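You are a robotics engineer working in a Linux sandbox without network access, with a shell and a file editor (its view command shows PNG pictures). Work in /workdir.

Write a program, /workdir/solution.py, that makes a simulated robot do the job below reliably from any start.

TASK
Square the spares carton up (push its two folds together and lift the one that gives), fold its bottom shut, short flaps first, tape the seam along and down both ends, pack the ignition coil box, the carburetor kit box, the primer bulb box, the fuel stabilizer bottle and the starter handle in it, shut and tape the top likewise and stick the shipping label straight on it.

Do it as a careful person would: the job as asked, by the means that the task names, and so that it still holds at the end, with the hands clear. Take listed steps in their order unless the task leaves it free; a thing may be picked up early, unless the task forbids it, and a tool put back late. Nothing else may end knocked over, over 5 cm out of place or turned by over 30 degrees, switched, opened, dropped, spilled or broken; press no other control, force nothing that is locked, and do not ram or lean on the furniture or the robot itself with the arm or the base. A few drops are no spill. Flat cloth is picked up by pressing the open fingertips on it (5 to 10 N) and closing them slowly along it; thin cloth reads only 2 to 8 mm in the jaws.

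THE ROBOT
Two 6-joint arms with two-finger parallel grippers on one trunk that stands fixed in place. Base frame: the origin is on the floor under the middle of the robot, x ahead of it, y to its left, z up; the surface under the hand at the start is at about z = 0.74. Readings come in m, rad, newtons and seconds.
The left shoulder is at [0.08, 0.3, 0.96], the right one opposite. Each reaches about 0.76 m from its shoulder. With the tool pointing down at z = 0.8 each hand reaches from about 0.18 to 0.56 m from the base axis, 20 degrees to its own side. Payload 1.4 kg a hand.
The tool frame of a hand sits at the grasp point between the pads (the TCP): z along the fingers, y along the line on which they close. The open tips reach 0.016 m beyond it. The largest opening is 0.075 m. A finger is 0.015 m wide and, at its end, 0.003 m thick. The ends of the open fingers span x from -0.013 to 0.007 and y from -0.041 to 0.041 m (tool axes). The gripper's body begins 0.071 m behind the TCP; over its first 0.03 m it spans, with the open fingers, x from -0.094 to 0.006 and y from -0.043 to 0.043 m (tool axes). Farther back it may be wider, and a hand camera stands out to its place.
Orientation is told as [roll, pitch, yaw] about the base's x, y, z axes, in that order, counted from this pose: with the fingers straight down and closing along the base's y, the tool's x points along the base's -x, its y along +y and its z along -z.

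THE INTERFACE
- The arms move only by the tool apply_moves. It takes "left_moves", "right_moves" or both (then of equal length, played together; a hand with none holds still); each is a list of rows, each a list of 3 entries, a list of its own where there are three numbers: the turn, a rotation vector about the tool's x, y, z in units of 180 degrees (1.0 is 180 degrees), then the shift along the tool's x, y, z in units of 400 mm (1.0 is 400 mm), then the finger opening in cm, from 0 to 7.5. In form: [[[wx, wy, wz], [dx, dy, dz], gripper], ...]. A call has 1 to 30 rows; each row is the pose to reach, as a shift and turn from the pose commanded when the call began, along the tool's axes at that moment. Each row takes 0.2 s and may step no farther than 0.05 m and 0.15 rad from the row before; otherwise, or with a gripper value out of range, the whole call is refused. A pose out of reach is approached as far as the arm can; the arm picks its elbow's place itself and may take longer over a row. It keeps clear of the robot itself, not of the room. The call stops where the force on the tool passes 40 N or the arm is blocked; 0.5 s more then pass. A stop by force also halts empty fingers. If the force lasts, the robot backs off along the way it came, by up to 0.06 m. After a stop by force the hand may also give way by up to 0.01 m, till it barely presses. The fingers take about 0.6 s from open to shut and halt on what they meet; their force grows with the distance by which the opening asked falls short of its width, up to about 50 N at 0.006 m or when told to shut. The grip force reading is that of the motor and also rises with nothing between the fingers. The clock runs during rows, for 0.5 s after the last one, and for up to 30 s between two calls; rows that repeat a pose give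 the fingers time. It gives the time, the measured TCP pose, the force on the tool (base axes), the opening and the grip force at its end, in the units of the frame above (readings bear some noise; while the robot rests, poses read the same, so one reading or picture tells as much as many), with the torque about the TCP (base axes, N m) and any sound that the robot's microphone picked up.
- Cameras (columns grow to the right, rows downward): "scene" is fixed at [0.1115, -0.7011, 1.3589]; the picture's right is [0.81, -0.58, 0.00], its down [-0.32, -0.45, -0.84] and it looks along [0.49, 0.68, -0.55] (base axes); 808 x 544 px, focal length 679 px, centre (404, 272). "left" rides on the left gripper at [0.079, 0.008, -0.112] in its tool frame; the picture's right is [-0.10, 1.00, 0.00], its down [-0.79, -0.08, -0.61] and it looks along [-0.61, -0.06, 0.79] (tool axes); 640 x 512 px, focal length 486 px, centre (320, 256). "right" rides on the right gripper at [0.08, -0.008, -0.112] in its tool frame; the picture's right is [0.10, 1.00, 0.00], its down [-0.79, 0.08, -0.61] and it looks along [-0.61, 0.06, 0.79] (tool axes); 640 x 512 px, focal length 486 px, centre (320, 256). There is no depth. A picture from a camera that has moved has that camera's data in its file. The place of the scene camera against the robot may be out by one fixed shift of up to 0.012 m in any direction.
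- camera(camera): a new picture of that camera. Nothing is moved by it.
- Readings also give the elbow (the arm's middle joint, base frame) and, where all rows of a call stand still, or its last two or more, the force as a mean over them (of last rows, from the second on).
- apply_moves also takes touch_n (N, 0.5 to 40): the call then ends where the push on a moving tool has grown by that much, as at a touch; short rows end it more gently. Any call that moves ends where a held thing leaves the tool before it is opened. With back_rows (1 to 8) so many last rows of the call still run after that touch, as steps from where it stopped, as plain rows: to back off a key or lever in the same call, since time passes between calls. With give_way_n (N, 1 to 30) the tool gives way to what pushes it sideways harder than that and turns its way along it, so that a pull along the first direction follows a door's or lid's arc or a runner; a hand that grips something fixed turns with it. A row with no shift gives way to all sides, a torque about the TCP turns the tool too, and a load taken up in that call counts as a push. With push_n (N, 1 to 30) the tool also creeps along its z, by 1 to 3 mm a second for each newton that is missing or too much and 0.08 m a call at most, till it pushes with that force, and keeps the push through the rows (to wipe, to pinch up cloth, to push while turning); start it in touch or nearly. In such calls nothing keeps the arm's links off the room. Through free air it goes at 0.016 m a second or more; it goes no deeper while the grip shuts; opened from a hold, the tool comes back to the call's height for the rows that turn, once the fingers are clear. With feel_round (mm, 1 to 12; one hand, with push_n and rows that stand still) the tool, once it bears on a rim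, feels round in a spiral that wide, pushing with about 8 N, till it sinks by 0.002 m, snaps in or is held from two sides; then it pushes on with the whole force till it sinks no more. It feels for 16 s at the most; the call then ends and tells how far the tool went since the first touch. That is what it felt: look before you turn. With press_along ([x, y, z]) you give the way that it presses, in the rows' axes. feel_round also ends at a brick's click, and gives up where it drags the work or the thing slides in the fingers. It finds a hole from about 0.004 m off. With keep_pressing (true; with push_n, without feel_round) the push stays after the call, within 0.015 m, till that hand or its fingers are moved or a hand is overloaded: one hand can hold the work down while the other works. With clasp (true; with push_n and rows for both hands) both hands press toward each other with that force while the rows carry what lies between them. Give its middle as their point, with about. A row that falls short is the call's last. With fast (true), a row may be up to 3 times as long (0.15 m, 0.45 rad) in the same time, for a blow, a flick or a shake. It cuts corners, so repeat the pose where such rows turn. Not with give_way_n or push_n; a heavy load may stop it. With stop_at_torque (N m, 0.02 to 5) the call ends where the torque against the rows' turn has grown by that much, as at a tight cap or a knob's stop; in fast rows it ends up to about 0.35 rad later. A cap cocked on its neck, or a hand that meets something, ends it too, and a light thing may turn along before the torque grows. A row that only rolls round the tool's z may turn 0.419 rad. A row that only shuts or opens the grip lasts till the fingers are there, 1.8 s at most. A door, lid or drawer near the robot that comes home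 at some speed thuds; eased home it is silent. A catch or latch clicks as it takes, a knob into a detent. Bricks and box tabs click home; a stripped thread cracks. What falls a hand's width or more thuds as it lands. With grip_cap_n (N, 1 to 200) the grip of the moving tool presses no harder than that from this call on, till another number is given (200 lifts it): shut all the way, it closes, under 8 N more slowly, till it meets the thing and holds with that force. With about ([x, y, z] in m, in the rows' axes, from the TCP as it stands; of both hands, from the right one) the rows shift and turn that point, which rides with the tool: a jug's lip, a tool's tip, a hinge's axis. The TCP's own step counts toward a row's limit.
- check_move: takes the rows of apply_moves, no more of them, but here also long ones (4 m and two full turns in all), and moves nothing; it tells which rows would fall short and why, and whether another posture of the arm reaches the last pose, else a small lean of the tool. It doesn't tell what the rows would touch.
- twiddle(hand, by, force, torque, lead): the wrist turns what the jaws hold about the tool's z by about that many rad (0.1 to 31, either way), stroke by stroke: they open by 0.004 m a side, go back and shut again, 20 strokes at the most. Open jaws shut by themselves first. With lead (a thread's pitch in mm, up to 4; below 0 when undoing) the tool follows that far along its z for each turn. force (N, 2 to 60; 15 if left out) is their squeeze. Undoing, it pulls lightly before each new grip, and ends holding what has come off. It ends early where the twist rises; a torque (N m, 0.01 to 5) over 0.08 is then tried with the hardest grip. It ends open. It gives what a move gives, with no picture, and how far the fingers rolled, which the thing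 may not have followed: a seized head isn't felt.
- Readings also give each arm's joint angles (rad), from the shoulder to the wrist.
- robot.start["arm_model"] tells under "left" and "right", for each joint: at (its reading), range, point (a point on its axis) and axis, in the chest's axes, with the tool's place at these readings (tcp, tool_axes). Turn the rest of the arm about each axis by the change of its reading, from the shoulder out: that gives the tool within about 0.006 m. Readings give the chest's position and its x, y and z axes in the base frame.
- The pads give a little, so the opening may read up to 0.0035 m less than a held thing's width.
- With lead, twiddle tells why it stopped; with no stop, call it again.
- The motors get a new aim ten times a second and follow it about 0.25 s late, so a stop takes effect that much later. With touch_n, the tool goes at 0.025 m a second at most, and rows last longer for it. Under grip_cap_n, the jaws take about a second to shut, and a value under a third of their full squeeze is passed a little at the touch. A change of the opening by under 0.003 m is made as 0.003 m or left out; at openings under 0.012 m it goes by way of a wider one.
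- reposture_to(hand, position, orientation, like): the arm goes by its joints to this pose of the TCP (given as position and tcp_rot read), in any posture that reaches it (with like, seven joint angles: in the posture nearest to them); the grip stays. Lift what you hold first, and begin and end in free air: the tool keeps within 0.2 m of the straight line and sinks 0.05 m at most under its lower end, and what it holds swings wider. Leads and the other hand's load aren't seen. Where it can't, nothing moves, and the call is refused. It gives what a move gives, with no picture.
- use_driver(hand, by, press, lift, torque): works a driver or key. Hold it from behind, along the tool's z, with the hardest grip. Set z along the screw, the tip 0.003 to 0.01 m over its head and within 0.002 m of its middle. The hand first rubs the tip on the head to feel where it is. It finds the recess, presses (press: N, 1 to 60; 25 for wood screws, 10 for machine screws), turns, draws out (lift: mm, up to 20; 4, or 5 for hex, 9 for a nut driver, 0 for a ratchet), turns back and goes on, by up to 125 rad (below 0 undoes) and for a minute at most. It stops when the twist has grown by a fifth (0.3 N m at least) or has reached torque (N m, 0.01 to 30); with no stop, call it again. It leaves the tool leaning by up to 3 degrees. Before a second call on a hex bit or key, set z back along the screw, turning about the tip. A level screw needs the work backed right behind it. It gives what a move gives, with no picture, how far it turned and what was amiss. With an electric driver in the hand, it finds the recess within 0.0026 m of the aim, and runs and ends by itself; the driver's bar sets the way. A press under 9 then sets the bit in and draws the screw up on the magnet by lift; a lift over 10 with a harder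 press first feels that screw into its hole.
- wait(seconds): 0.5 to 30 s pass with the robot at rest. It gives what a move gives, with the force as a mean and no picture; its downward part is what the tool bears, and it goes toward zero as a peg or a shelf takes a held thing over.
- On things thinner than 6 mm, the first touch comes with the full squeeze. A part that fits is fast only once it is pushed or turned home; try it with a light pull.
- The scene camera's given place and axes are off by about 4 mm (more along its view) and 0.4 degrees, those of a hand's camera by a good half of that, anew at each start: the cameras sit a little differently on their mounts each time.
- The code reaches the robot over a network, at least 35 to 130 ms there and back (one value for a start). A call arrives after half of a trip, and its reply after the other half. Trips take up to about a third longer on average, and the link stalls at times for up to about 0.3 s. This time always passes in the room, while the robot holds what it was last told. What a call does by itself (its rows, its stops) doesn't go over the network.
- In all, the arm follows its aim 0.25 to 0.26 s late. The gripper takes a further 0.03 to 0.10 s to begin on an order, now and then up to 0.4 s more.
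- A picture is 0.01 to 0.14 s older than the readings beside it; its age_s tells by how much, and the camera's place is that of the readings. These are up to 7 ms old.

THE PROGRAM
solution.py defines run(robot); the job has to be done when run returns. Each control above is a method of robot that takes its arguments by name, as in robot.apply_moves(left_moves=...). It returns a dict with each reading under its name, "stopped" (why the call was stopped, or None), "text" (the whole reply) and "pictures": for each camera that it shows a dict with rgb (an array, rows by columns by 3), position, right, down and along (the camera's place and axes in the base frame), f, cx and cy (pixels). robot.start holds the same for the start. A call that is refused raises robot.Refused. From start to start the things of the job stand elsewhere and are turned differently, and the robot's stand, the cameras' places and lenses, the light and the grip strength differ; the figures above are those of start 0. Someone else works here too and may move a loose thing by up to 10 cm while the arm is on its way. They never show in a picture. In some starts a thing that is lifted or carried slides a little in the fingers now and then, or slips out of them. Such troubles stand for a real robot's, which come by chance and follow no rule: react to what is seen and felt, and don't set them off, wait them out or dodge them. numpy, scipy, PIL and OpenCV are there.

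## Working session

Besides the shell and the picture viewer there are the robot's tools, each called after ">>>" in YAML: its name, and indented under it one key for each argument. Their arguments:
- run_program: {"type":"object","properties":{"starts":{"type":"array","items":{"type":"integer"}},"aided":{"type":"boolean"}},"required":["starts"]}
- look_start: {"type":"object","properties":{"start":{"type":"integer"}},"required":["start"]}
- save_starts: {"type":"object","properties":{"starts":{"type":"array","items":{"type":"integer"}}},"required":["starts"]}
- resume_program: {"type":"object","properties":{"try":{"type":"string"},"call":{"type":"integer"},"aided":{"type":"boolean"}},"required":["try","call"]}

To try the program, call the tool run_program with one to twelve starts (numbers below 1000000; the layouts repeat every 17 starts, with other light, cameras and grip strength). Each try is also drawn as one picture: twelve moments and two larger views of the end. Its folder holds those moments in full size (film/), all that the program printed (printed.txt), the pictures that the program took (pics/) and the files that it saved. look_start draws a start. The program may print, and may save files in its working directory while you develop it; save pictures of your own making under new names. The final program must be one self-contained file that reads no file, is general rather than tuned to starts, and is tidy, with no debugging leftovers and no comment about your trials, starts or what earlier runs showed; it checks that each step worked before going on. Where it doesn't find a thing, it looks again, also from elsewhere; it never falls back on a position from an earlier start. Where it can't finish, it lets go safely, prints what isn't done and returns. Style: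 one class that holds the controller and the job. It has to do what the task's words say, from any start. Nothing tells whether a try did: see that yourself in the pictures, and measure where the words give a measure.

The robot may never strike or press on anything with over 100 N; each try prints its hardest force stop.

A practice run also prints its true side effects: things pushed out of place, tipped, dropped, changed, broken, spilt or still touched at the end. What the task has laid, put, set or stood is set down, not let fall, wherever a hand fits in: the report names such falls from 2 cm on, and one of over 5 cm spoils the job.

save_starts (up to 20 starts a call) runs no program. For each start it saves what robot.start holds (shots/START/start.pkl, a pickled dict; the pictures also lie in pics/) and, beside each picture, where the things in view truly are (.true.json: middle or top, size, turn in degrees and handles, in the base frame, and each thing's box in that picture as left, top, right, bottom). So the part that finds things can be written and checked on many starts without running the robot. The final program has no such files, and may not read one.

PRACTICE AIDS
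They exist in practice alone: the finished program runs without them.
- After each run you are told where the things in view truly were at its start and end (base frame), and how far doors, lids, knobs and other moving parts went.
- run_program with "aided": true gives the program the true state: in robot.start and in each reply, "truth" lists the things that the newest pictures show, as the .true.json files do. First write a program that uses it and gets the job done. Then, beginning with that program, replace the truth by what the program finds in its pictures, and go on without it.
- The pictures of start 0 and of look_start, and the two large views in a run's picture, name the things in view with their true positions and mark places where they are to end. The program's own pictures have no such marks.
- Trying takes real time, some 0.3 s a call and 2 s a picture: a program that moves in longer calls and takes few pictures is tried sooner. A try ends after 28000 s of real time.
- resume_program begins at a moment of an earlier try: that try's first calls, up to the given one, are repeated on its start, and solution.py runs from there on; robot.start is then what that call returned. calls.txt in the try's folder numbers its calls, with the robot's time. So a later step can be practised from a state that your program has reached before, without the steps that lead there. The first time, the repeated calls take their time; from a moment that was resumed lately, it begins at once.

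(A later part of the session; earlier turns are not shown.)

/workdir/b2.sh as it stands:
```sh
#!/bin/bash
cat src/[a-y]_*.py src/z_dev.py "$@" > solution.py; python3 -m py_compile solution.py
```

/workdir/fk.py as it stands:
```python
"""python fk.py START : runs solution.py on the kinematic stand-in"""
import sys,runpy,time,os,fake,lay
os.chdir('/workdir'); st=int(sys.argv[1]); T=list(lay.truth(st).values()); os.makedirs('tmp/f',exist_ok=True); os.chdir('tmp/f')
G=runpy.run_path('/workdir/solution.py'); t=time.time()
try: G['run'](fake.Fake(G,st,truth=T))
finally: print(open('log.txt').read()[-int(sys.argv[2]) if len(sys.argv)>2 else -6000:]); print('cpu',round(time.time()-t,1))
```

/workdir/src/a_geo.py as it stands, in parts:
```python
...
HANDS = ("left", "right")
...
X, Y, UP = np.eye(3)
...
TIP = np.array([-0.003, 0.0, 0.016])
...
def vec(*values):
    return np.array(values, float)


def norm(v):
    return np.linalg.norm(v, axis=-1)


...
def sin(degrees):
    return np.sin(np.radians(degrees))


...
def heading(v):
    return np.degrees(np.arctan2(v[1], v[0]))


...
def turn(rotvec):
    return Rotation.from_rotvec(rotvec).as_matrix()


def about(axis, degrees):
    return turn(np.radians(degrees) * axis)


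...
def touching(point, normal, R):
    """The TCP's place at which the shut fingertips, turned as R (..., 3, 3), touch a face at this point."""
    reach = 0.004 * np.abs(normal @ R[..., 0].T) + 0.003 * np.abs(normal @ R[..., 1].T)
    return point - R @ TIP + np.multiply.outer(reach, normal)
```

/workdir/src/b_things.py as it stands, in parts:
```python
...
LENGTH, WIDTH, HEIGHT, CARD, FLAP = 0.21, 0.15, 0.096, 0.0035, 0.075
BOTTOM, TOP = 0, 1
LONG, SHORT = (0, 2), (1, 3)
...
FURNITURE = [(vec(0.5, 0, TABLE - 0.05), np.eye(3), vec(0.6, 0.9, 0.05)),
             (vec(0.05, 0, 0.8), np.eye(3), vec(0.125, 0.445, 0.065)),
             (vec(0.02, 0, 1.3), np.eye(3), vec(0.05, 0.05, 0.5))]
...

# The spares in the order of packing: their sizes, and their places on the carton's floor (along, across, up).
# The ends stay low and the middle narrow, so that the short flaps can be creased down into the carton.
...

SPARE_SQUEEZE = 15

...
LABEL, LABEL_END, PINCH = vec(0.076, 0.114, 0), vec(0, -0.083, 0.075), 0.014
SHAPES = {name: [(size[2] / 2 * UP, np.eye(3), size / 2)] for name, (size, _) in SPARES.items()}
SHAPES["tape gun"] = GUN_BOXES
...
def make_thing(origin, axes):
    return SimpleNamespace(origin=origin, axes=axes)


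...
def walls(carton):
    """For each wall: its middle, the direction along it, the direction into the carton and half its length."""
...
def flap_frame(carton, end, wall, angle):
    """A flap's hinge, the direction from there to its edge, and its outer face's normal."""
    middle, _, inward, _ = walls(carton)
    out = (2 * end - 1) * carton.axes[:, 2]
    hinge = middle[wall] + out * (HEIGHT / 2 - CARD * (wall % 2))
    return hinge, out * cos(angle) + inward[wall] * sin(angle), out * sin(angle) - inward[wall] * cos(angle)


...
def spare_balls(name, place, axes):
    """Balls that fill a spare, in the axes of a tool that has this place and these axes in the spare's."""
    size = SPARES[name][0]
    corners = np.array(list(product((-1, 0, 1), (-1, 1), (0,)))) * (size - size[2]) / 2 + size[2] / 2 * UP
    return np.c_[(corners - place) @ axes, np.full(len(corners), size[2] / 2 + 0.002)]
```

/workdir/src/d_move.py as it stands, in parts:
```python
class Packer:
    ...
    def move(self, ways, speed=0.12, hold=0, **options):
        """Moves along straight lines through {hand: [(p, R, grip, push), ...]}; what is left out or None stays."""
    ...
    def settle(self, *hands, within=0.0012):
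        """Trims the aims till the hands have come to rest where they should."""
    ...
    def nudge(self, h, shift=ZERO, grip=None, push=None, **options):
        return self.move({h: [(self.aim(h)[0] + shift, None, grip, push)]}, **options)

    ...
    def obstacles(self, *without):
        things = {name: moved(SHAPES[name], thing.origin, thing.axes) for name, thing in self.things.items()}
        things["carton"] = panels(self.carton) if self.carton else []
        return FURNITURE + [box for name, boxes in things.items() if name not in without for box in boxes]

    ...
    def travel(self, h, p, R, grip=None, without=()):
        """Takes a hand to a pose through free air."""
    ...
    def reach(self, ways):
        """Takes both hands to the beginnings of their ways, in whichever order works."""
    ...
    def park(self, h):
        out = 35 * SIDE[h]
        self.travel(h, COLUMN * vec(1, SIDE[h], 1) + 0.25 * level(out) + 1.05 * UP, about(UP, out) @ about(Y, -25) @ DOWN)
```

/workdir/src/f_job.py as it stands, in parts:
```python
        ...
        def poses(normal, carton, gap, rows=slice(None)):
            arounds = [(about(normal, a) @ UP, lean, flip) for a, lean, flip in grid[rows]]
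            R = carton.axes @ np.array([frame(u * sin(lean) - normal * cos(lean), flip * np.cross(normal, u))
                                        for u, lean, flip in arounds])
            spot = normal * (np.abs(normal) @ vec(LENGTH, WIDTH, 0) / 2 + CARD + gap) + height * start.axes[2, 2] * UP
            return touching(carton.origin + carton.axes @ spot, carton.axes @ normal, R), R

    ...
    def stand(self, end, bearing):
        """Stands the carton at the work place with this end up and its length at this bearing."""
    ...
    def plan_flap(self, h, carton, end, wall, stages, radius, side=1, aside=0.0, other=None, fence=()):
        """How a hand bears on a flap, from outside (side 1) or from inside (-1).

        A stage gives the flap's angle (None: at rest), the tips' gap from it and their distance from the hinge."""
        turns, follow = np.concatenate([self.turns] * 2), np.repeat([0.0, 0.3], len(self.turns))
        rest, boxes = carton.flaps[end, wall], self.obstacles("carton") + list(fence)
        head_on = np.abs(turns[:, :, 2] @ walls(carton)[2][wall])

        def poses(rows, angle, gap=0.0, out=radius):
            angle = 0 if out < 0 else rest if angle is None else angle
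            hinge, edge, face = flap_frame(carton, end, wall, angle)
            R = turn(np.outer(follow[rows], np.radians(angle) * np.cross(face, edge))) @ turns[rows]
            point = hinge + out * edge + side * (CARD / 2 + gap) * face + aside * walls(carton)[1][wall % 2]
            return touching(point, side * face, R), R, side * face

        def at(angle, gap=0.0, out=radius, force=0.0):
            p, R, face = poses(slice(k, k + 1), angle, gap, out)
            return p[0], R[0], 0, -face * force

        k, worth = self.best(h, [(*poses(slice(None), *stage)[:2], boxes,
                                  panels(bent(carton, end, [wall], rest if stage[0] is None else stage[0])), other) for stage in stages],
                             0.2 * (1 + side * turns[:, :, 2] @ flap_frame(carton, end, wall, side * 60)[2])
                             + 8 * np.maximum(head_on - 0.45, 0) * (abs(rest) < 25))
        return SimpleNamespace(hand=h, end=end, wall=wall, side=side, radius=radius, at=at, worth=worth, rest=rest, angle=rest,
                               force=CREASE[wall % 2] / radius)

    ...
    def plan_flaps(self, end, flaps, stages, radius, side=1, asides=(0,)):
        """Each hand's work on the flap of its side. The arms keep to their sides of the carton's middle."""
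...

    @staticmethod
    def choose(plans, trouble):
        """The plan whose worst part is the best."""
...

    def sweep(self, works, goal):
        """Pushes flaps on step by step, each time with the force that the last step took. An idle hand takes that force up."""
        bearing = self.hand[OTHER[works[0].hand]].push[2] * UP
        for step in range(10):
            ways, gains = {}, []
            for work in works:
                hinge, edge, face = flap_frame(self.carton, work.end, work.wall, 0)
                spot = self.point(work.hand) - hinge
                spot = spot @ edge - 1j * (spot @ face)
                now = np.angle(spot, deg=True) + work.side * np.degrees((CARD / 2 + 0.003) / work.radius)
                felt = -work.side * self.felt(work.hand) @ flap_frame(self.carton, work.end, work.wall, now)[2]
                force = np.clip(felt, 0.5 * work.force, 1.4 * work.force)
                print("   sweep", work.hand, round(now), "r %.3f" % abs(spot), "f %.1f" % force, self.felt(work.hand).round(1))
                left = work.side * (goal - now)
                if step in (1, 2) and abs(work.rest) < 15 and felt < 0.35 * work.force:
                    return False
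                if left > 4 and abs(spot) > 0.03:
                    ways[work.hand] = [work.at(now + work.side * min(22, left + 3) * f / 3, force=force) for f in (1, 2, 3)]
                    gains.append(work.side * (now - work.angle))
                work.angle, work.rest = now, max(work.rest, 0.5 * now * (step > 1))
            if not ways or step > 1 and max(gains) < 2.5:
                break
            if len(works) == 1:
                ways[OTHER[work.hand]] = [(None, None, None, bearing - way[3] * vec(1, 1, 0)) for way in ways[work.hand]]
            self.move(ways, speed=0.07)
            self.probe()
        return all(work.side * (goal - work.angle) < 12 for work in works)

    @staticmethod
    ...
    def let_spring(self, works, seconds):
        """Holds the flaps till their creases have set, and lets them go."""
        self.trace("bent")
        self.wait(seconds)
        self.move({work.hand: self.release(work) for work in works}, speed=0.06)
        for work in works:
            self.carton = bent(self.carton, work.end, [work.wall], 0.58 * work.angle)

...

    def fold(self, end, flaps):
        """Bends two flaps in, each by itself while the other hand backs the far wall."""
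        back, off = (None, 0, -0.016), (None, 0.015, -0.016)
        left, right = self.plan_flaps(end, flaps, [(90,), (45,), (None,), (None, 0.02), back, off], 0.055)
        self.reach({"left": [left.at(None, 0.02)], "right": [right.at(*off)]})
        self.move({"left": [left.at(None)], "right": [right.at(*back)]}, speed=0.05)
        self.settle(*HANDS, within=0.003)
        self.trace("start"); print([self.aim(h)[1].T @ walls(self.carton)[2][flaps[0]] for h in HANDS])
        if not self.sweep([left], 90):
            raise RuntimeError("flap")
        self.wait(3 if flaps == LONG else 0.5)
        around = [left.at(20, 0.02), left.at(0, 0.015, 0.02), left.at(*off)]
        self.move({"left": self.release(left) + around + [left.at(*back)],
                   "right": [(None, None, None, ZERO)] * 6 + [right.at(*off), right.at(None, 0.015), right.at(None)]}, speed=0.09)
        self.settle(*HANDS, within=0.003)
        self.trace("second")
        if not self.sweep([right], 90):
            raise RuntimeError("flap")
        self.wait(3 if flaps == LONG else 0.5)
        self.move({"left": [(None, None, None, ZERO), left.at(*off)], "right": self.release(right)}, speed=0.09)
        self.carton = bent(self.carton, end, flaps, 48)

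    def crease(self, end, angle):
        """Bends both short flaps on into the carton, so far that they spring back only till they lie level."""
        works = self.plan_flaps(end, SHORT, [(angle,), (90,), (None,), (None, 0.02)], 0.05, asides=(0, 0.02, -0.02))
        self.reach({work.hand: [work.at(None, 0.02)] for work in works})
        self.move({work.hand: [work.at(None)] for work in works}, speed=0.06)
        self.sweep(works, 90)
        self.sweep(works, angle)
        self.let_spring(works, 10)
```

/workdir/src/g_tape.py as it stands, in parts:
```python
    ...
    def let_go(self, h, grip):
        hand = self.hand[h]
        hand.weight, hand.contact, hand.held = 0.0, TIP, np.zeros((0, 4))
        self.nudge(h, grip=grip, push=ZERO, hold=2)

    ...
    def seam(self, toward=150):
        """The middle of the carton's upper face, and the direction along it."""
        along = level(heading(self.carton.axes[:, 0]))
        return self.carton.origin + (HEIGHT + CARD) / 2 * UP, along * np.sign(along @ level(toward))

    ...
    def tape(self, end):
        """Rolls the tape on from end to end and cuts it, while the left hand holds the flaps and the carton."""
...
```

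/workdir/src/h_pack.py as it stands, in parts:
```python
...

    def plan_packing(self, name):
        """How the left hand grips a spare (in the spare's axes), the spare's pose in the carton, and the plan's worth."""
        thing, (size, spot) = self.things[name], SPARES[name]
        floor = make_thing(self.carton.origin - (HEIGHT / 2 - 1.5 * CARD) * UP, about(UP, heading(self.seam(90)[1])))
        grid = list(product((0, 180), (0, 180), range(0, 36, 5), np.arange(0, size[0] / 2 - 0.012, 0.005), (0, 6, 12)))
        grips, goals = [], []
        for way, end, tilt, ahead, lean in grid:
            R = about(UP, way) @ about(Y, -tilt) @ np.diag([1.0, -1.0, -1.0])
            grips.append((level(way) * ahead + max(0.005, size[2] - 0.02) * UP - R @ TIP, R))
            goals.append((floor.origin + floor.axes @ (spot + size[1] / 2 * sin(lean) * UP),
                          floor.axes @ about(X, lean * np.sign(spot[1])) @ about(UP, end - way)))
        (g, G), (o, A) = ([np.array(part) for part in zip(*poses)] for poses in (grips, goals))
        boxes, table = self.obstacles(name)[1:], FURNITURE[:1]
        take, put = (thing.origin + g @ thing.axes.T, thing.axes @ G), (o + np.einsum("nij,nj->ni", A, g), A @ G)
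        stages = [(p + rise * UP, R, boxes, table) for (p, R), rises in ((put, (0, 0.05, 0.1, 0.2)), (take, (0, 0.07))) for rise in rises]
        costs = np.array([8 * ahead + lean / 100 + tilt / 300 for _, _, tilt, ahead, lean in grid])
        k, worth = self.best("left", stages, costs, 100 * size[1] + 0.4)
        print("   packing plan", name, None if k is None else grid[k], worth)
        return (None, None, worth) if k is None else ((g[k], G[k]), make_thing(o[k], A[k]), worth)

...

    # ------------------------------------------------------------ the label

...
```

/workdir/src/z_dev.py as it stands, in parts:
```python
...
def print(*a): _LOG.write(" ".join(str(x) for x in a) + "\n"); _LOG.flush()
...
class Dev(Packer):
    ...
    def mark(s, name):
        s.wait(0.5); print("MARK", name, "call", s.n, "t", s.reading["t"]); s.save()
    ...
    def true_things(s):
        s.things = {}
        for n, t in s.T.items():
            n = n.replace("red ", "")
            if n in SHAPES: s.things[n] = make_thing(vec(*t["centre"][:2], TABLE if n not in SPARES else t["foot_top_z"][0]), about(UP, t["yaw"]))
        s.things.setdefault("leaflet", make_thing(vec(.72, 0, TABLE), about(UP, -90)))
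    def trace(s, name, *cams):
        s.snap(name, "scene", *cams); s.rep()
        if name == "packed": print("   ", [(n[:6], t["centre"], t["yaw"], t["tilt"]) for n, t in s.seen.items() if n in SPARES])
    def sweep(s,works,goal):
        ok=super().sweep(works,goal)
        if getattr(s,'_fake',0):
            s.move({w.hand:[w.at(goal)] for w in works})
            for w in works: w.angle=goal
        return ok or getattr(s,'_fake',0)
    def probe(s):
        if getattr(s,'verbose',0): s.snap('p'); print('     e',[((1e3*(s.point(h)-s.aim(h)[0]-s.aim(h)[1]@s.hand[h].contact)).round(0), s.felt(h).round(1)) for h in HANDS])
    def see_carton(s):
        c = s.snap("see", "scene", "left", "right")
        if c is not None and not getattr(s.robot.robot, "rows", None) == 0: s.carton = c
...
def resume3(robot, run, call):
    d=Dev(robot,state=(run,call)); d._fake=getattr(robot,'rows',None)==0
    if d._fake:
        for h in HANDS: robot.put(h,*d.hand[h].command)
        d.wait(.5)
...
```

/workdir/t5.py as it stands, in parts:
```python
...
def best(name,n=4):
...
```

View /workdir/v/a.png

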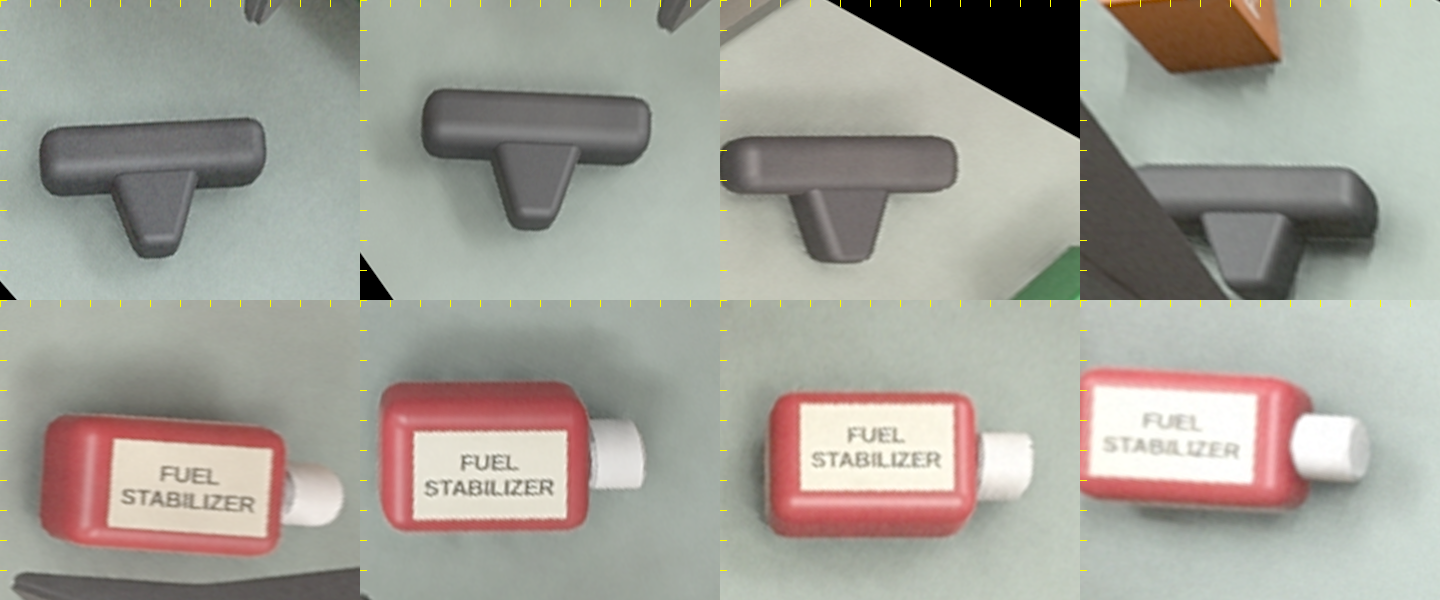

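```bash
cd /workdir; python3 - <<'E'
s=open('src/b_things.py').read()
a=s.index("# The spares in the order"); b=s.index("SPARE_SQUEEZE")
s=s[:a]+'''# The spares in the order of packing: the size (the jaws close along y), the place on the carton's floor (along,
# across, up), and the stretch of x and the width at which to grip. What is tall goes to the middle, so that the
# short flaps can be creased down into the carton.
SPARES = {name: SimpleNamespace(size=vec(*size), slot=vec(*slot), stretch=stretch, width=width)
          for name, size, slot, stretch, width in (
    ("carburetor kit box", (0.075, 0.048, 0.024), (-0.045, -0.032, 0), (-0.024, 0.024), 0.048),
    ("fuel stabilizer bottle", (0.088, 0.044, 0.026), (0.046, -0.032, 0), (-0.026, 0.006), 0.044),
    ("ignition coil box", (0.085, 0.052, 0.036), (0, 0.031, 0), (-0.02, 0.02), 0.052),
    ("primer bulb box", (0.05, 0.04, 0.032), (0, -0.037, 0.026), (-0.008, 0.008), 0.04),
    ("starter handle", (0.044, 0.078, 0.02), (0, 0.027, 0.036), (-0.01, -0.01), 0.026))}
'''+s[b:]
s=s.replace("SHAPES = {name: [(size[2] / 2 * UP, np.eye(3), size / 2)] for name, (size, _) in SPARES.items()}",
"""SHAPES = {name: [(spare.size[2] / 2 * UP, np.eye(3), spare.size / 2)] for name, spare in SPARES.items()}
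SHAPES["starter handle"] = [(vec(0.012, 0, 0.01), np.eye(3), vec(0.01, 0.039, 0.01)),
                            (vec(-0.01, 0, 0.01), np.eye(3), vec(0.012, 0.0105, 0.008))]""")
s=s.replace("    size = SPARES[name][0]\n    corners = np.array(list(product((-1, 0, 1), (-1, 1), (0,))))","    size = SPARES[name].size\n    corners = np.array(list(product((-1, 0, 1), (-1, 0, 1), (0,))))")
open('src/b_things.py','w').write(s)

s=open('src/h_pack.py').read()
a=s.index("    def plan_packing"); b=s.index("    # ------------------------------------------------------------ the label")
s=s[:a]+'''    def slot(self, name):
        """A spare's pose in the carton."""
        axes = about(UP, heading(self.seam(90)[1]))
        return make_thing(self.carton.origin - (HEIGHT / 2 - 1.5 * CARD) * UP + axes @ SPARES[name].slot, axes)

    def plan_move(self, name, places, rise, tilts, leans=(0,)):
        """How the left hand grips a spare (a pose in the spare's axes), in which pose it puts it down, and the plan's worth."""
        thing, spare = self.things[name], SPARES[name]
        grid = list(product(places, (0, 180), (0, 180), tilts, np.unique(np.linspace(*spare.stretch, 5)), leans))
        grips, goals = [], []
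        for place, way, end, tilt, ahead, lean in grid:
            R = about(UP, way) @ about(Y, -tilt) @ np.diag([1.0, -1.0, -1.0])
            grips.append((ahead * X + max(0.005, spare.size[2] - 0.019) * UP - R @ TIP, R))
            goals.append((place.origin + spare.size[1] / 2 * sin(abs(lean)) * UP, place.axes @ about(X, lean) @ about(UP, end)))
        (g, G), (o, A) = ([np.array(part) for part in zip(*poses)] for poses in (grips, goals))
        boxes, table = self.obstacles(name)[1:], FURNITURE[:1]
        take, put = (thing.origin + g @ thing.axes.T, thing.axes @ G), (o + np.einsum("nij,nj->ni", A, g), A @ G)
        stages = [(p + up * UP, R, boxes, table) for (p, R), ups in ((put, (0, rise / 3, rise)), (take, (0, 0.06))) for up in ups]
        costs = np.array([8 * abs(ahead - np.mean(spare.stretch)) + abs(lean) / 100 + abs(tilt) / 300 for *_, tilt, ahead, lean in grid])
        k, worth = self.best("left", stages, costs, 100 * spare.width + 0.5)
        print("   move plan", name, None if k is None else grid[k][1:], worth)
        return (None, None, worth) if k is None else ((g[k], G[k]), make_thing(o[k], A[k]), worth)

    def take_spare(self, name, grip):
        hand, thing, spare = self.hand["left"], self.things[name], SPARES[name]
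        p, R = thing.origin + thing.axes @ grip[0], thing.axes @ grip[1]
        self.travel("left", p + 0.06 * UP, R, min(7.5, 100 * spare.width + 2.2))
        self.move({"left": [(p + 0.022 * UP,)]}, speed=0.08)
        self.settle("left", within=0.002)
        self.move({"left": [(p,)]}, speed=0.04)
        self.nudge("left", grip=0, hold=5, grip_cap_n=SPARE_SQUEEZE)
        print("   grip", self.reading["left_width"], self.reading["left_grasp_force"])
        del self.things[name]
        hand.held, hand.weight, hand.middle = spare_balls(name, *grip), 0.7, (spare.size[2] / 2 * UP - grip[0]) @ grip[1]
        ok = self.nudge("left", 0.05 * UP, speed=0.06); print("   weight", self.felt("left").round(1)); return ok

    def put_spare(self, name, grip, goal, rise):
        p, R = goal.origin + goal.axes @ grip[0], goal.axes @ grip[1]
        self.travel("left", p + rise * UP, R)
        self.settle("left", within=0.002)
        self.move({"left": [(p + 0.02 * UP,)]}, speed=0.08)
        self.settle("left", within=0.002)
        self.move({"left": [(p, R, None, -1.0 * UP)]}, speed=0.03, hold=1)
        self.trace("put", "left")
        self.let_go("left", 100 * SPARES[name].width + 0.9)
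        self.move({"left": [(p + 0.03 * UP,)]}, speed=0.05)
        self.move({"left": [(p + rise * UP,)]})
        self.things[name] = make_thing(goal.origin, about(UP, heading(goal.axes[:, 0])))

    def pack(self):
        self.park("right")
        for name, spare in SPARES.items():
            slot, rise = self.slot(name), HEIGHT + 0.03 - spare.slot[2]
            grip, goal, _ = self.plan_move(name, [slot], rise, range(-25, 21, 5), np.sign(spare.slot[1]) * vec(0, 5, 10, 14))
            self.take_spare(name, grip)
            self.put_spare(name, grip, goal, rise)
            self.trace("packed", "left"); print("     slot", slot.origin)
            self.see_carton()

'''+s[b:]
open('src/h_pack.py','w').write(s)

s=open('src/f_job.py').read()
a=s.index("        def poses(rows, angle, gap=0.0"); b=s.index("        def at(angle, gap=0.0, out=radius")
s=s[:a]+'''        def poses(rows, angle, gap=0.0, out=radius):
            angle = rest if angle is None else angle
            inner = max(angle, 0) if side > 0 else angle
            hinge, edge, face = flap_frame(carton, end, wall, inner)
            R = turn(np.outer(follow[rows], np.radians(inner) * np.cross(face, edge))) @ turns[rows]
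            point = hinge + FLAP * flap_frame(carton, end, wall, angle)[1] - (FLAP - out) * edge
            return touching(point + side * (CARD / 2 + gap) * face + aside * walls(carton)[1][wall % 2], side * face, R), R, side * face

'''+s[b:]
a=s.index("    def sweep("); b=s.index("    @staticmethod\n    def release")
s=s[:a]+'''    def sweep(self, works, goal):
        """Pushes flaps on step by step, each time with the force that the last step took; tells whether they got there."""
        for step in range(12):
            ways, gains = {}, []
            for work in works:
                angles = work.angle + np.arange(-20, 50, 2)
                misses = np.array([p + R @ TIP for p, R, *_ in map(work.at, angles)]) - self.point(work.hand)
                now = angles[np.argmin(norm(misses))] if work.side > 0 else None
                hinge, edge, face = flap_frame(self.carton, work.end, work.wall, 0)
                spot = self.point(work.hand) - hinge
                now = -np.degrees(np.arctan2(spot @ face - work.side * 0.005, spot @ edge)) if now is None else now
                felt = self.felt(work.hand) @ work.at(now, force=1)[3]
                print("   sweep", work.hand, round(now), "off %.3f" % norm(misses).min(), "f %.1f" % felt, self.felt(work.hand).round(1))
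                left = work.side * (goal - now)
                if step == 2 and work.fresh and felt < 0.35 * work.force:
                    return False
                if left > 3:
                    force = np.clip(felt, 0.5 * work.force, 1.4 * work.force)
                    ways[work.hand] = [work.at(now + work.side * min(22, left + 3) * f / 3, force=force) for f in (1, 2, 3)]
                    gains.append(work.side * (now - work.angle))
                work.angle = now
            if not ways or step > 1 and max(gains) < 2.5:
                break
            self.move(ways, speed=0.07)
            self.probe()
        return all(work.side * (goal - work.angle) < 12 for work in works)

'''+s[b:]
s=s.replace('''                angles = work.angle + np.arange(-20, 50, 2)
''','''                angles = work.angle + work.side * np.arange(-20, 50, 1.5)
''').replace('''                now = angles[np.argmin(norm(misses))] if work.side > 0 else None
                hinge, edge, face = flap_frame(self.carton, work.end, work.wall, 0)
                spot = self.point(work.hand) - hinge
                now = -np.degrees(np.arctan2(spot @ face - work.side * 0.005, spot @ edge)) if now is None else now
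''','''                now = angles[np.argmin(norm(misses))]
''')
s=s.replace("worth=worth, rest=rest, angle=rest,","worth=worth, fresh=abs(rest) < 15, angle=rest,").replace("* (abs(rest) < 25))","* (rest < 25))")
a=s.index("    def fold(self"); b=s.index("    def crease")
s=s[:a]+'''    def fold(self, end, flaps):
        """Bends two opposite flaps in at once, so that each hand takes up the other's push."""
        works = self.plan_flaps(end, flaps, [(90,), (45,), (0,), (None, 0.004), (None, 0.02)], 0.055)
        self.reach({work.hand: [work.at(None, 0.02)] for work in works})
        self.move({work.hand: [work.at(None)] for work in works}, speed=0.05)
        self.settle(*HANDS, within=0.003)
        self.trace("start")
        if not self.sweep(works, 90):
            raise RuntimeError("flap")
        self.let_spring(works, 4 if flaps == LONG else 0.5)

'''+s[b:]
open('src/f_job.py','w').write(s)
s=open('src/z_dev.py').read()
s=s.replace("about(UP, t[\"yaw\"]))","about(UP, t[\"yaw\"] + 90 * ('handle' in n)))")
open('src/z_dev.py','w').write(s)
E
cat > e28.py <<'E'
def run(robot):
    d=resume3(robot,'061_start3',205)
    for n in SPARES: print(n,d.things[n].origin,heading(d.things[n].axes[:,0]))
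    d.things['starter handle'].axes=about(UP,-3)
    d.things['ignition coil box'].origin=d.things['ignition coil box'].origin
    d.pack(); d.mark('packed')
    d.fold(TOP,SHORT); d.see_carton(); d.crease(TOP,145); d.see_carton(); d.mark('short')
    d.place=vec(.42,-.02,0); d.stand(TOP,150); d.mark('turned')
    d.fold(TOP,LONG); d.see_carton(); d.mark('long')
    if d._fake: return
    d.tape(TOP); d.see_carton(); d.mark('taped')
E
./b2.sh e28.py; python3 fk.py 3 45000 2>&1 | grep -v "  #\|==\|sweep\|\[(" | head -44
```

```text
at [0.389 0.001 0.79 ] x -90.2 z [0. 0. 1.] skew 89 bot [90 89 ? 89] top [1 -44 0 -44]
carburetor kit box [0.275 0.443 0.74 ] 23.000000000000004
fuel stabilizer bottle [0.397 0.355 0.74 ] -61.0
ignition coil box [0.568 0.298 0.74 ] -24.0
primer bulb box [0.443 0.494 0.74 ] -74.0
starter handle [0.289 0.322 0.74 ] -92.99999999999999
   move plan carburetor kit box None -inf

cpu 0.1
Traceback (most recent call last):
  File "/workdir/fk.py", line 5, in <module>
    try: G['run'](fake.Fake(G,st,truth=T))
         ~~~~~~~~^^^^^^^^^^^^^^^^^^^^^^^^^
  File "/workdir/solution.py", line 1286, in run
    d.pack(); d.mark('packed')
    ~~~~~~^^
  File "/workdir/solution.py", line 1101, in pack
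    self.take_spare(name, grip)
    ~~~~~~~~~~~~~~~^^^^^^^^^^^^
  File "/workdir/solution.py", line 1072, in take_spare
    p, R = thing.origin + thing.axes @ grip[0], thing.axes @ grip[1]
                                       ~~~~^^^
TypeError: 'NoneType' object is not subscriptable
```

```bash
cd /workdir && wc -l src/*.py && ls
```

```text
  210 src/a_geo.py
  124 src/b_things.py
  298 src/d_move.py
   73 src/e_square.py
  201 src/f_job.py
  137 src/g_tape.py
  114 src/h_pack.py
  123 src/z_dev.py
 1280 total
__pycache__
b.sh
b2.sh
dat.py
e1.py
e10.py
e11.py
e12.py
e12b.py
e13.py
e14.py
e14b.py
e15.py
e16.py
e17.py
e18.py
e19.py
e2.py
e20.py
e21.py
e22.py
e23.py
e24.py
e25.py
e26.py
e27.py
e28.py
e29.py
e3.py
e4.py
e5.py
e6.py
e7.py
e8.py
e9.py
f12.py
fake.py
fk.py
geo.py
kin.py
lay.py
lg.sh
lib.py
m.sh
mont.py
pics
runs
shots
solution.py
src
start0
t1.py
t2.py
t3.py
t3b.py
t4.py
t5.py
t6.py
tmp
v
vis.py
```

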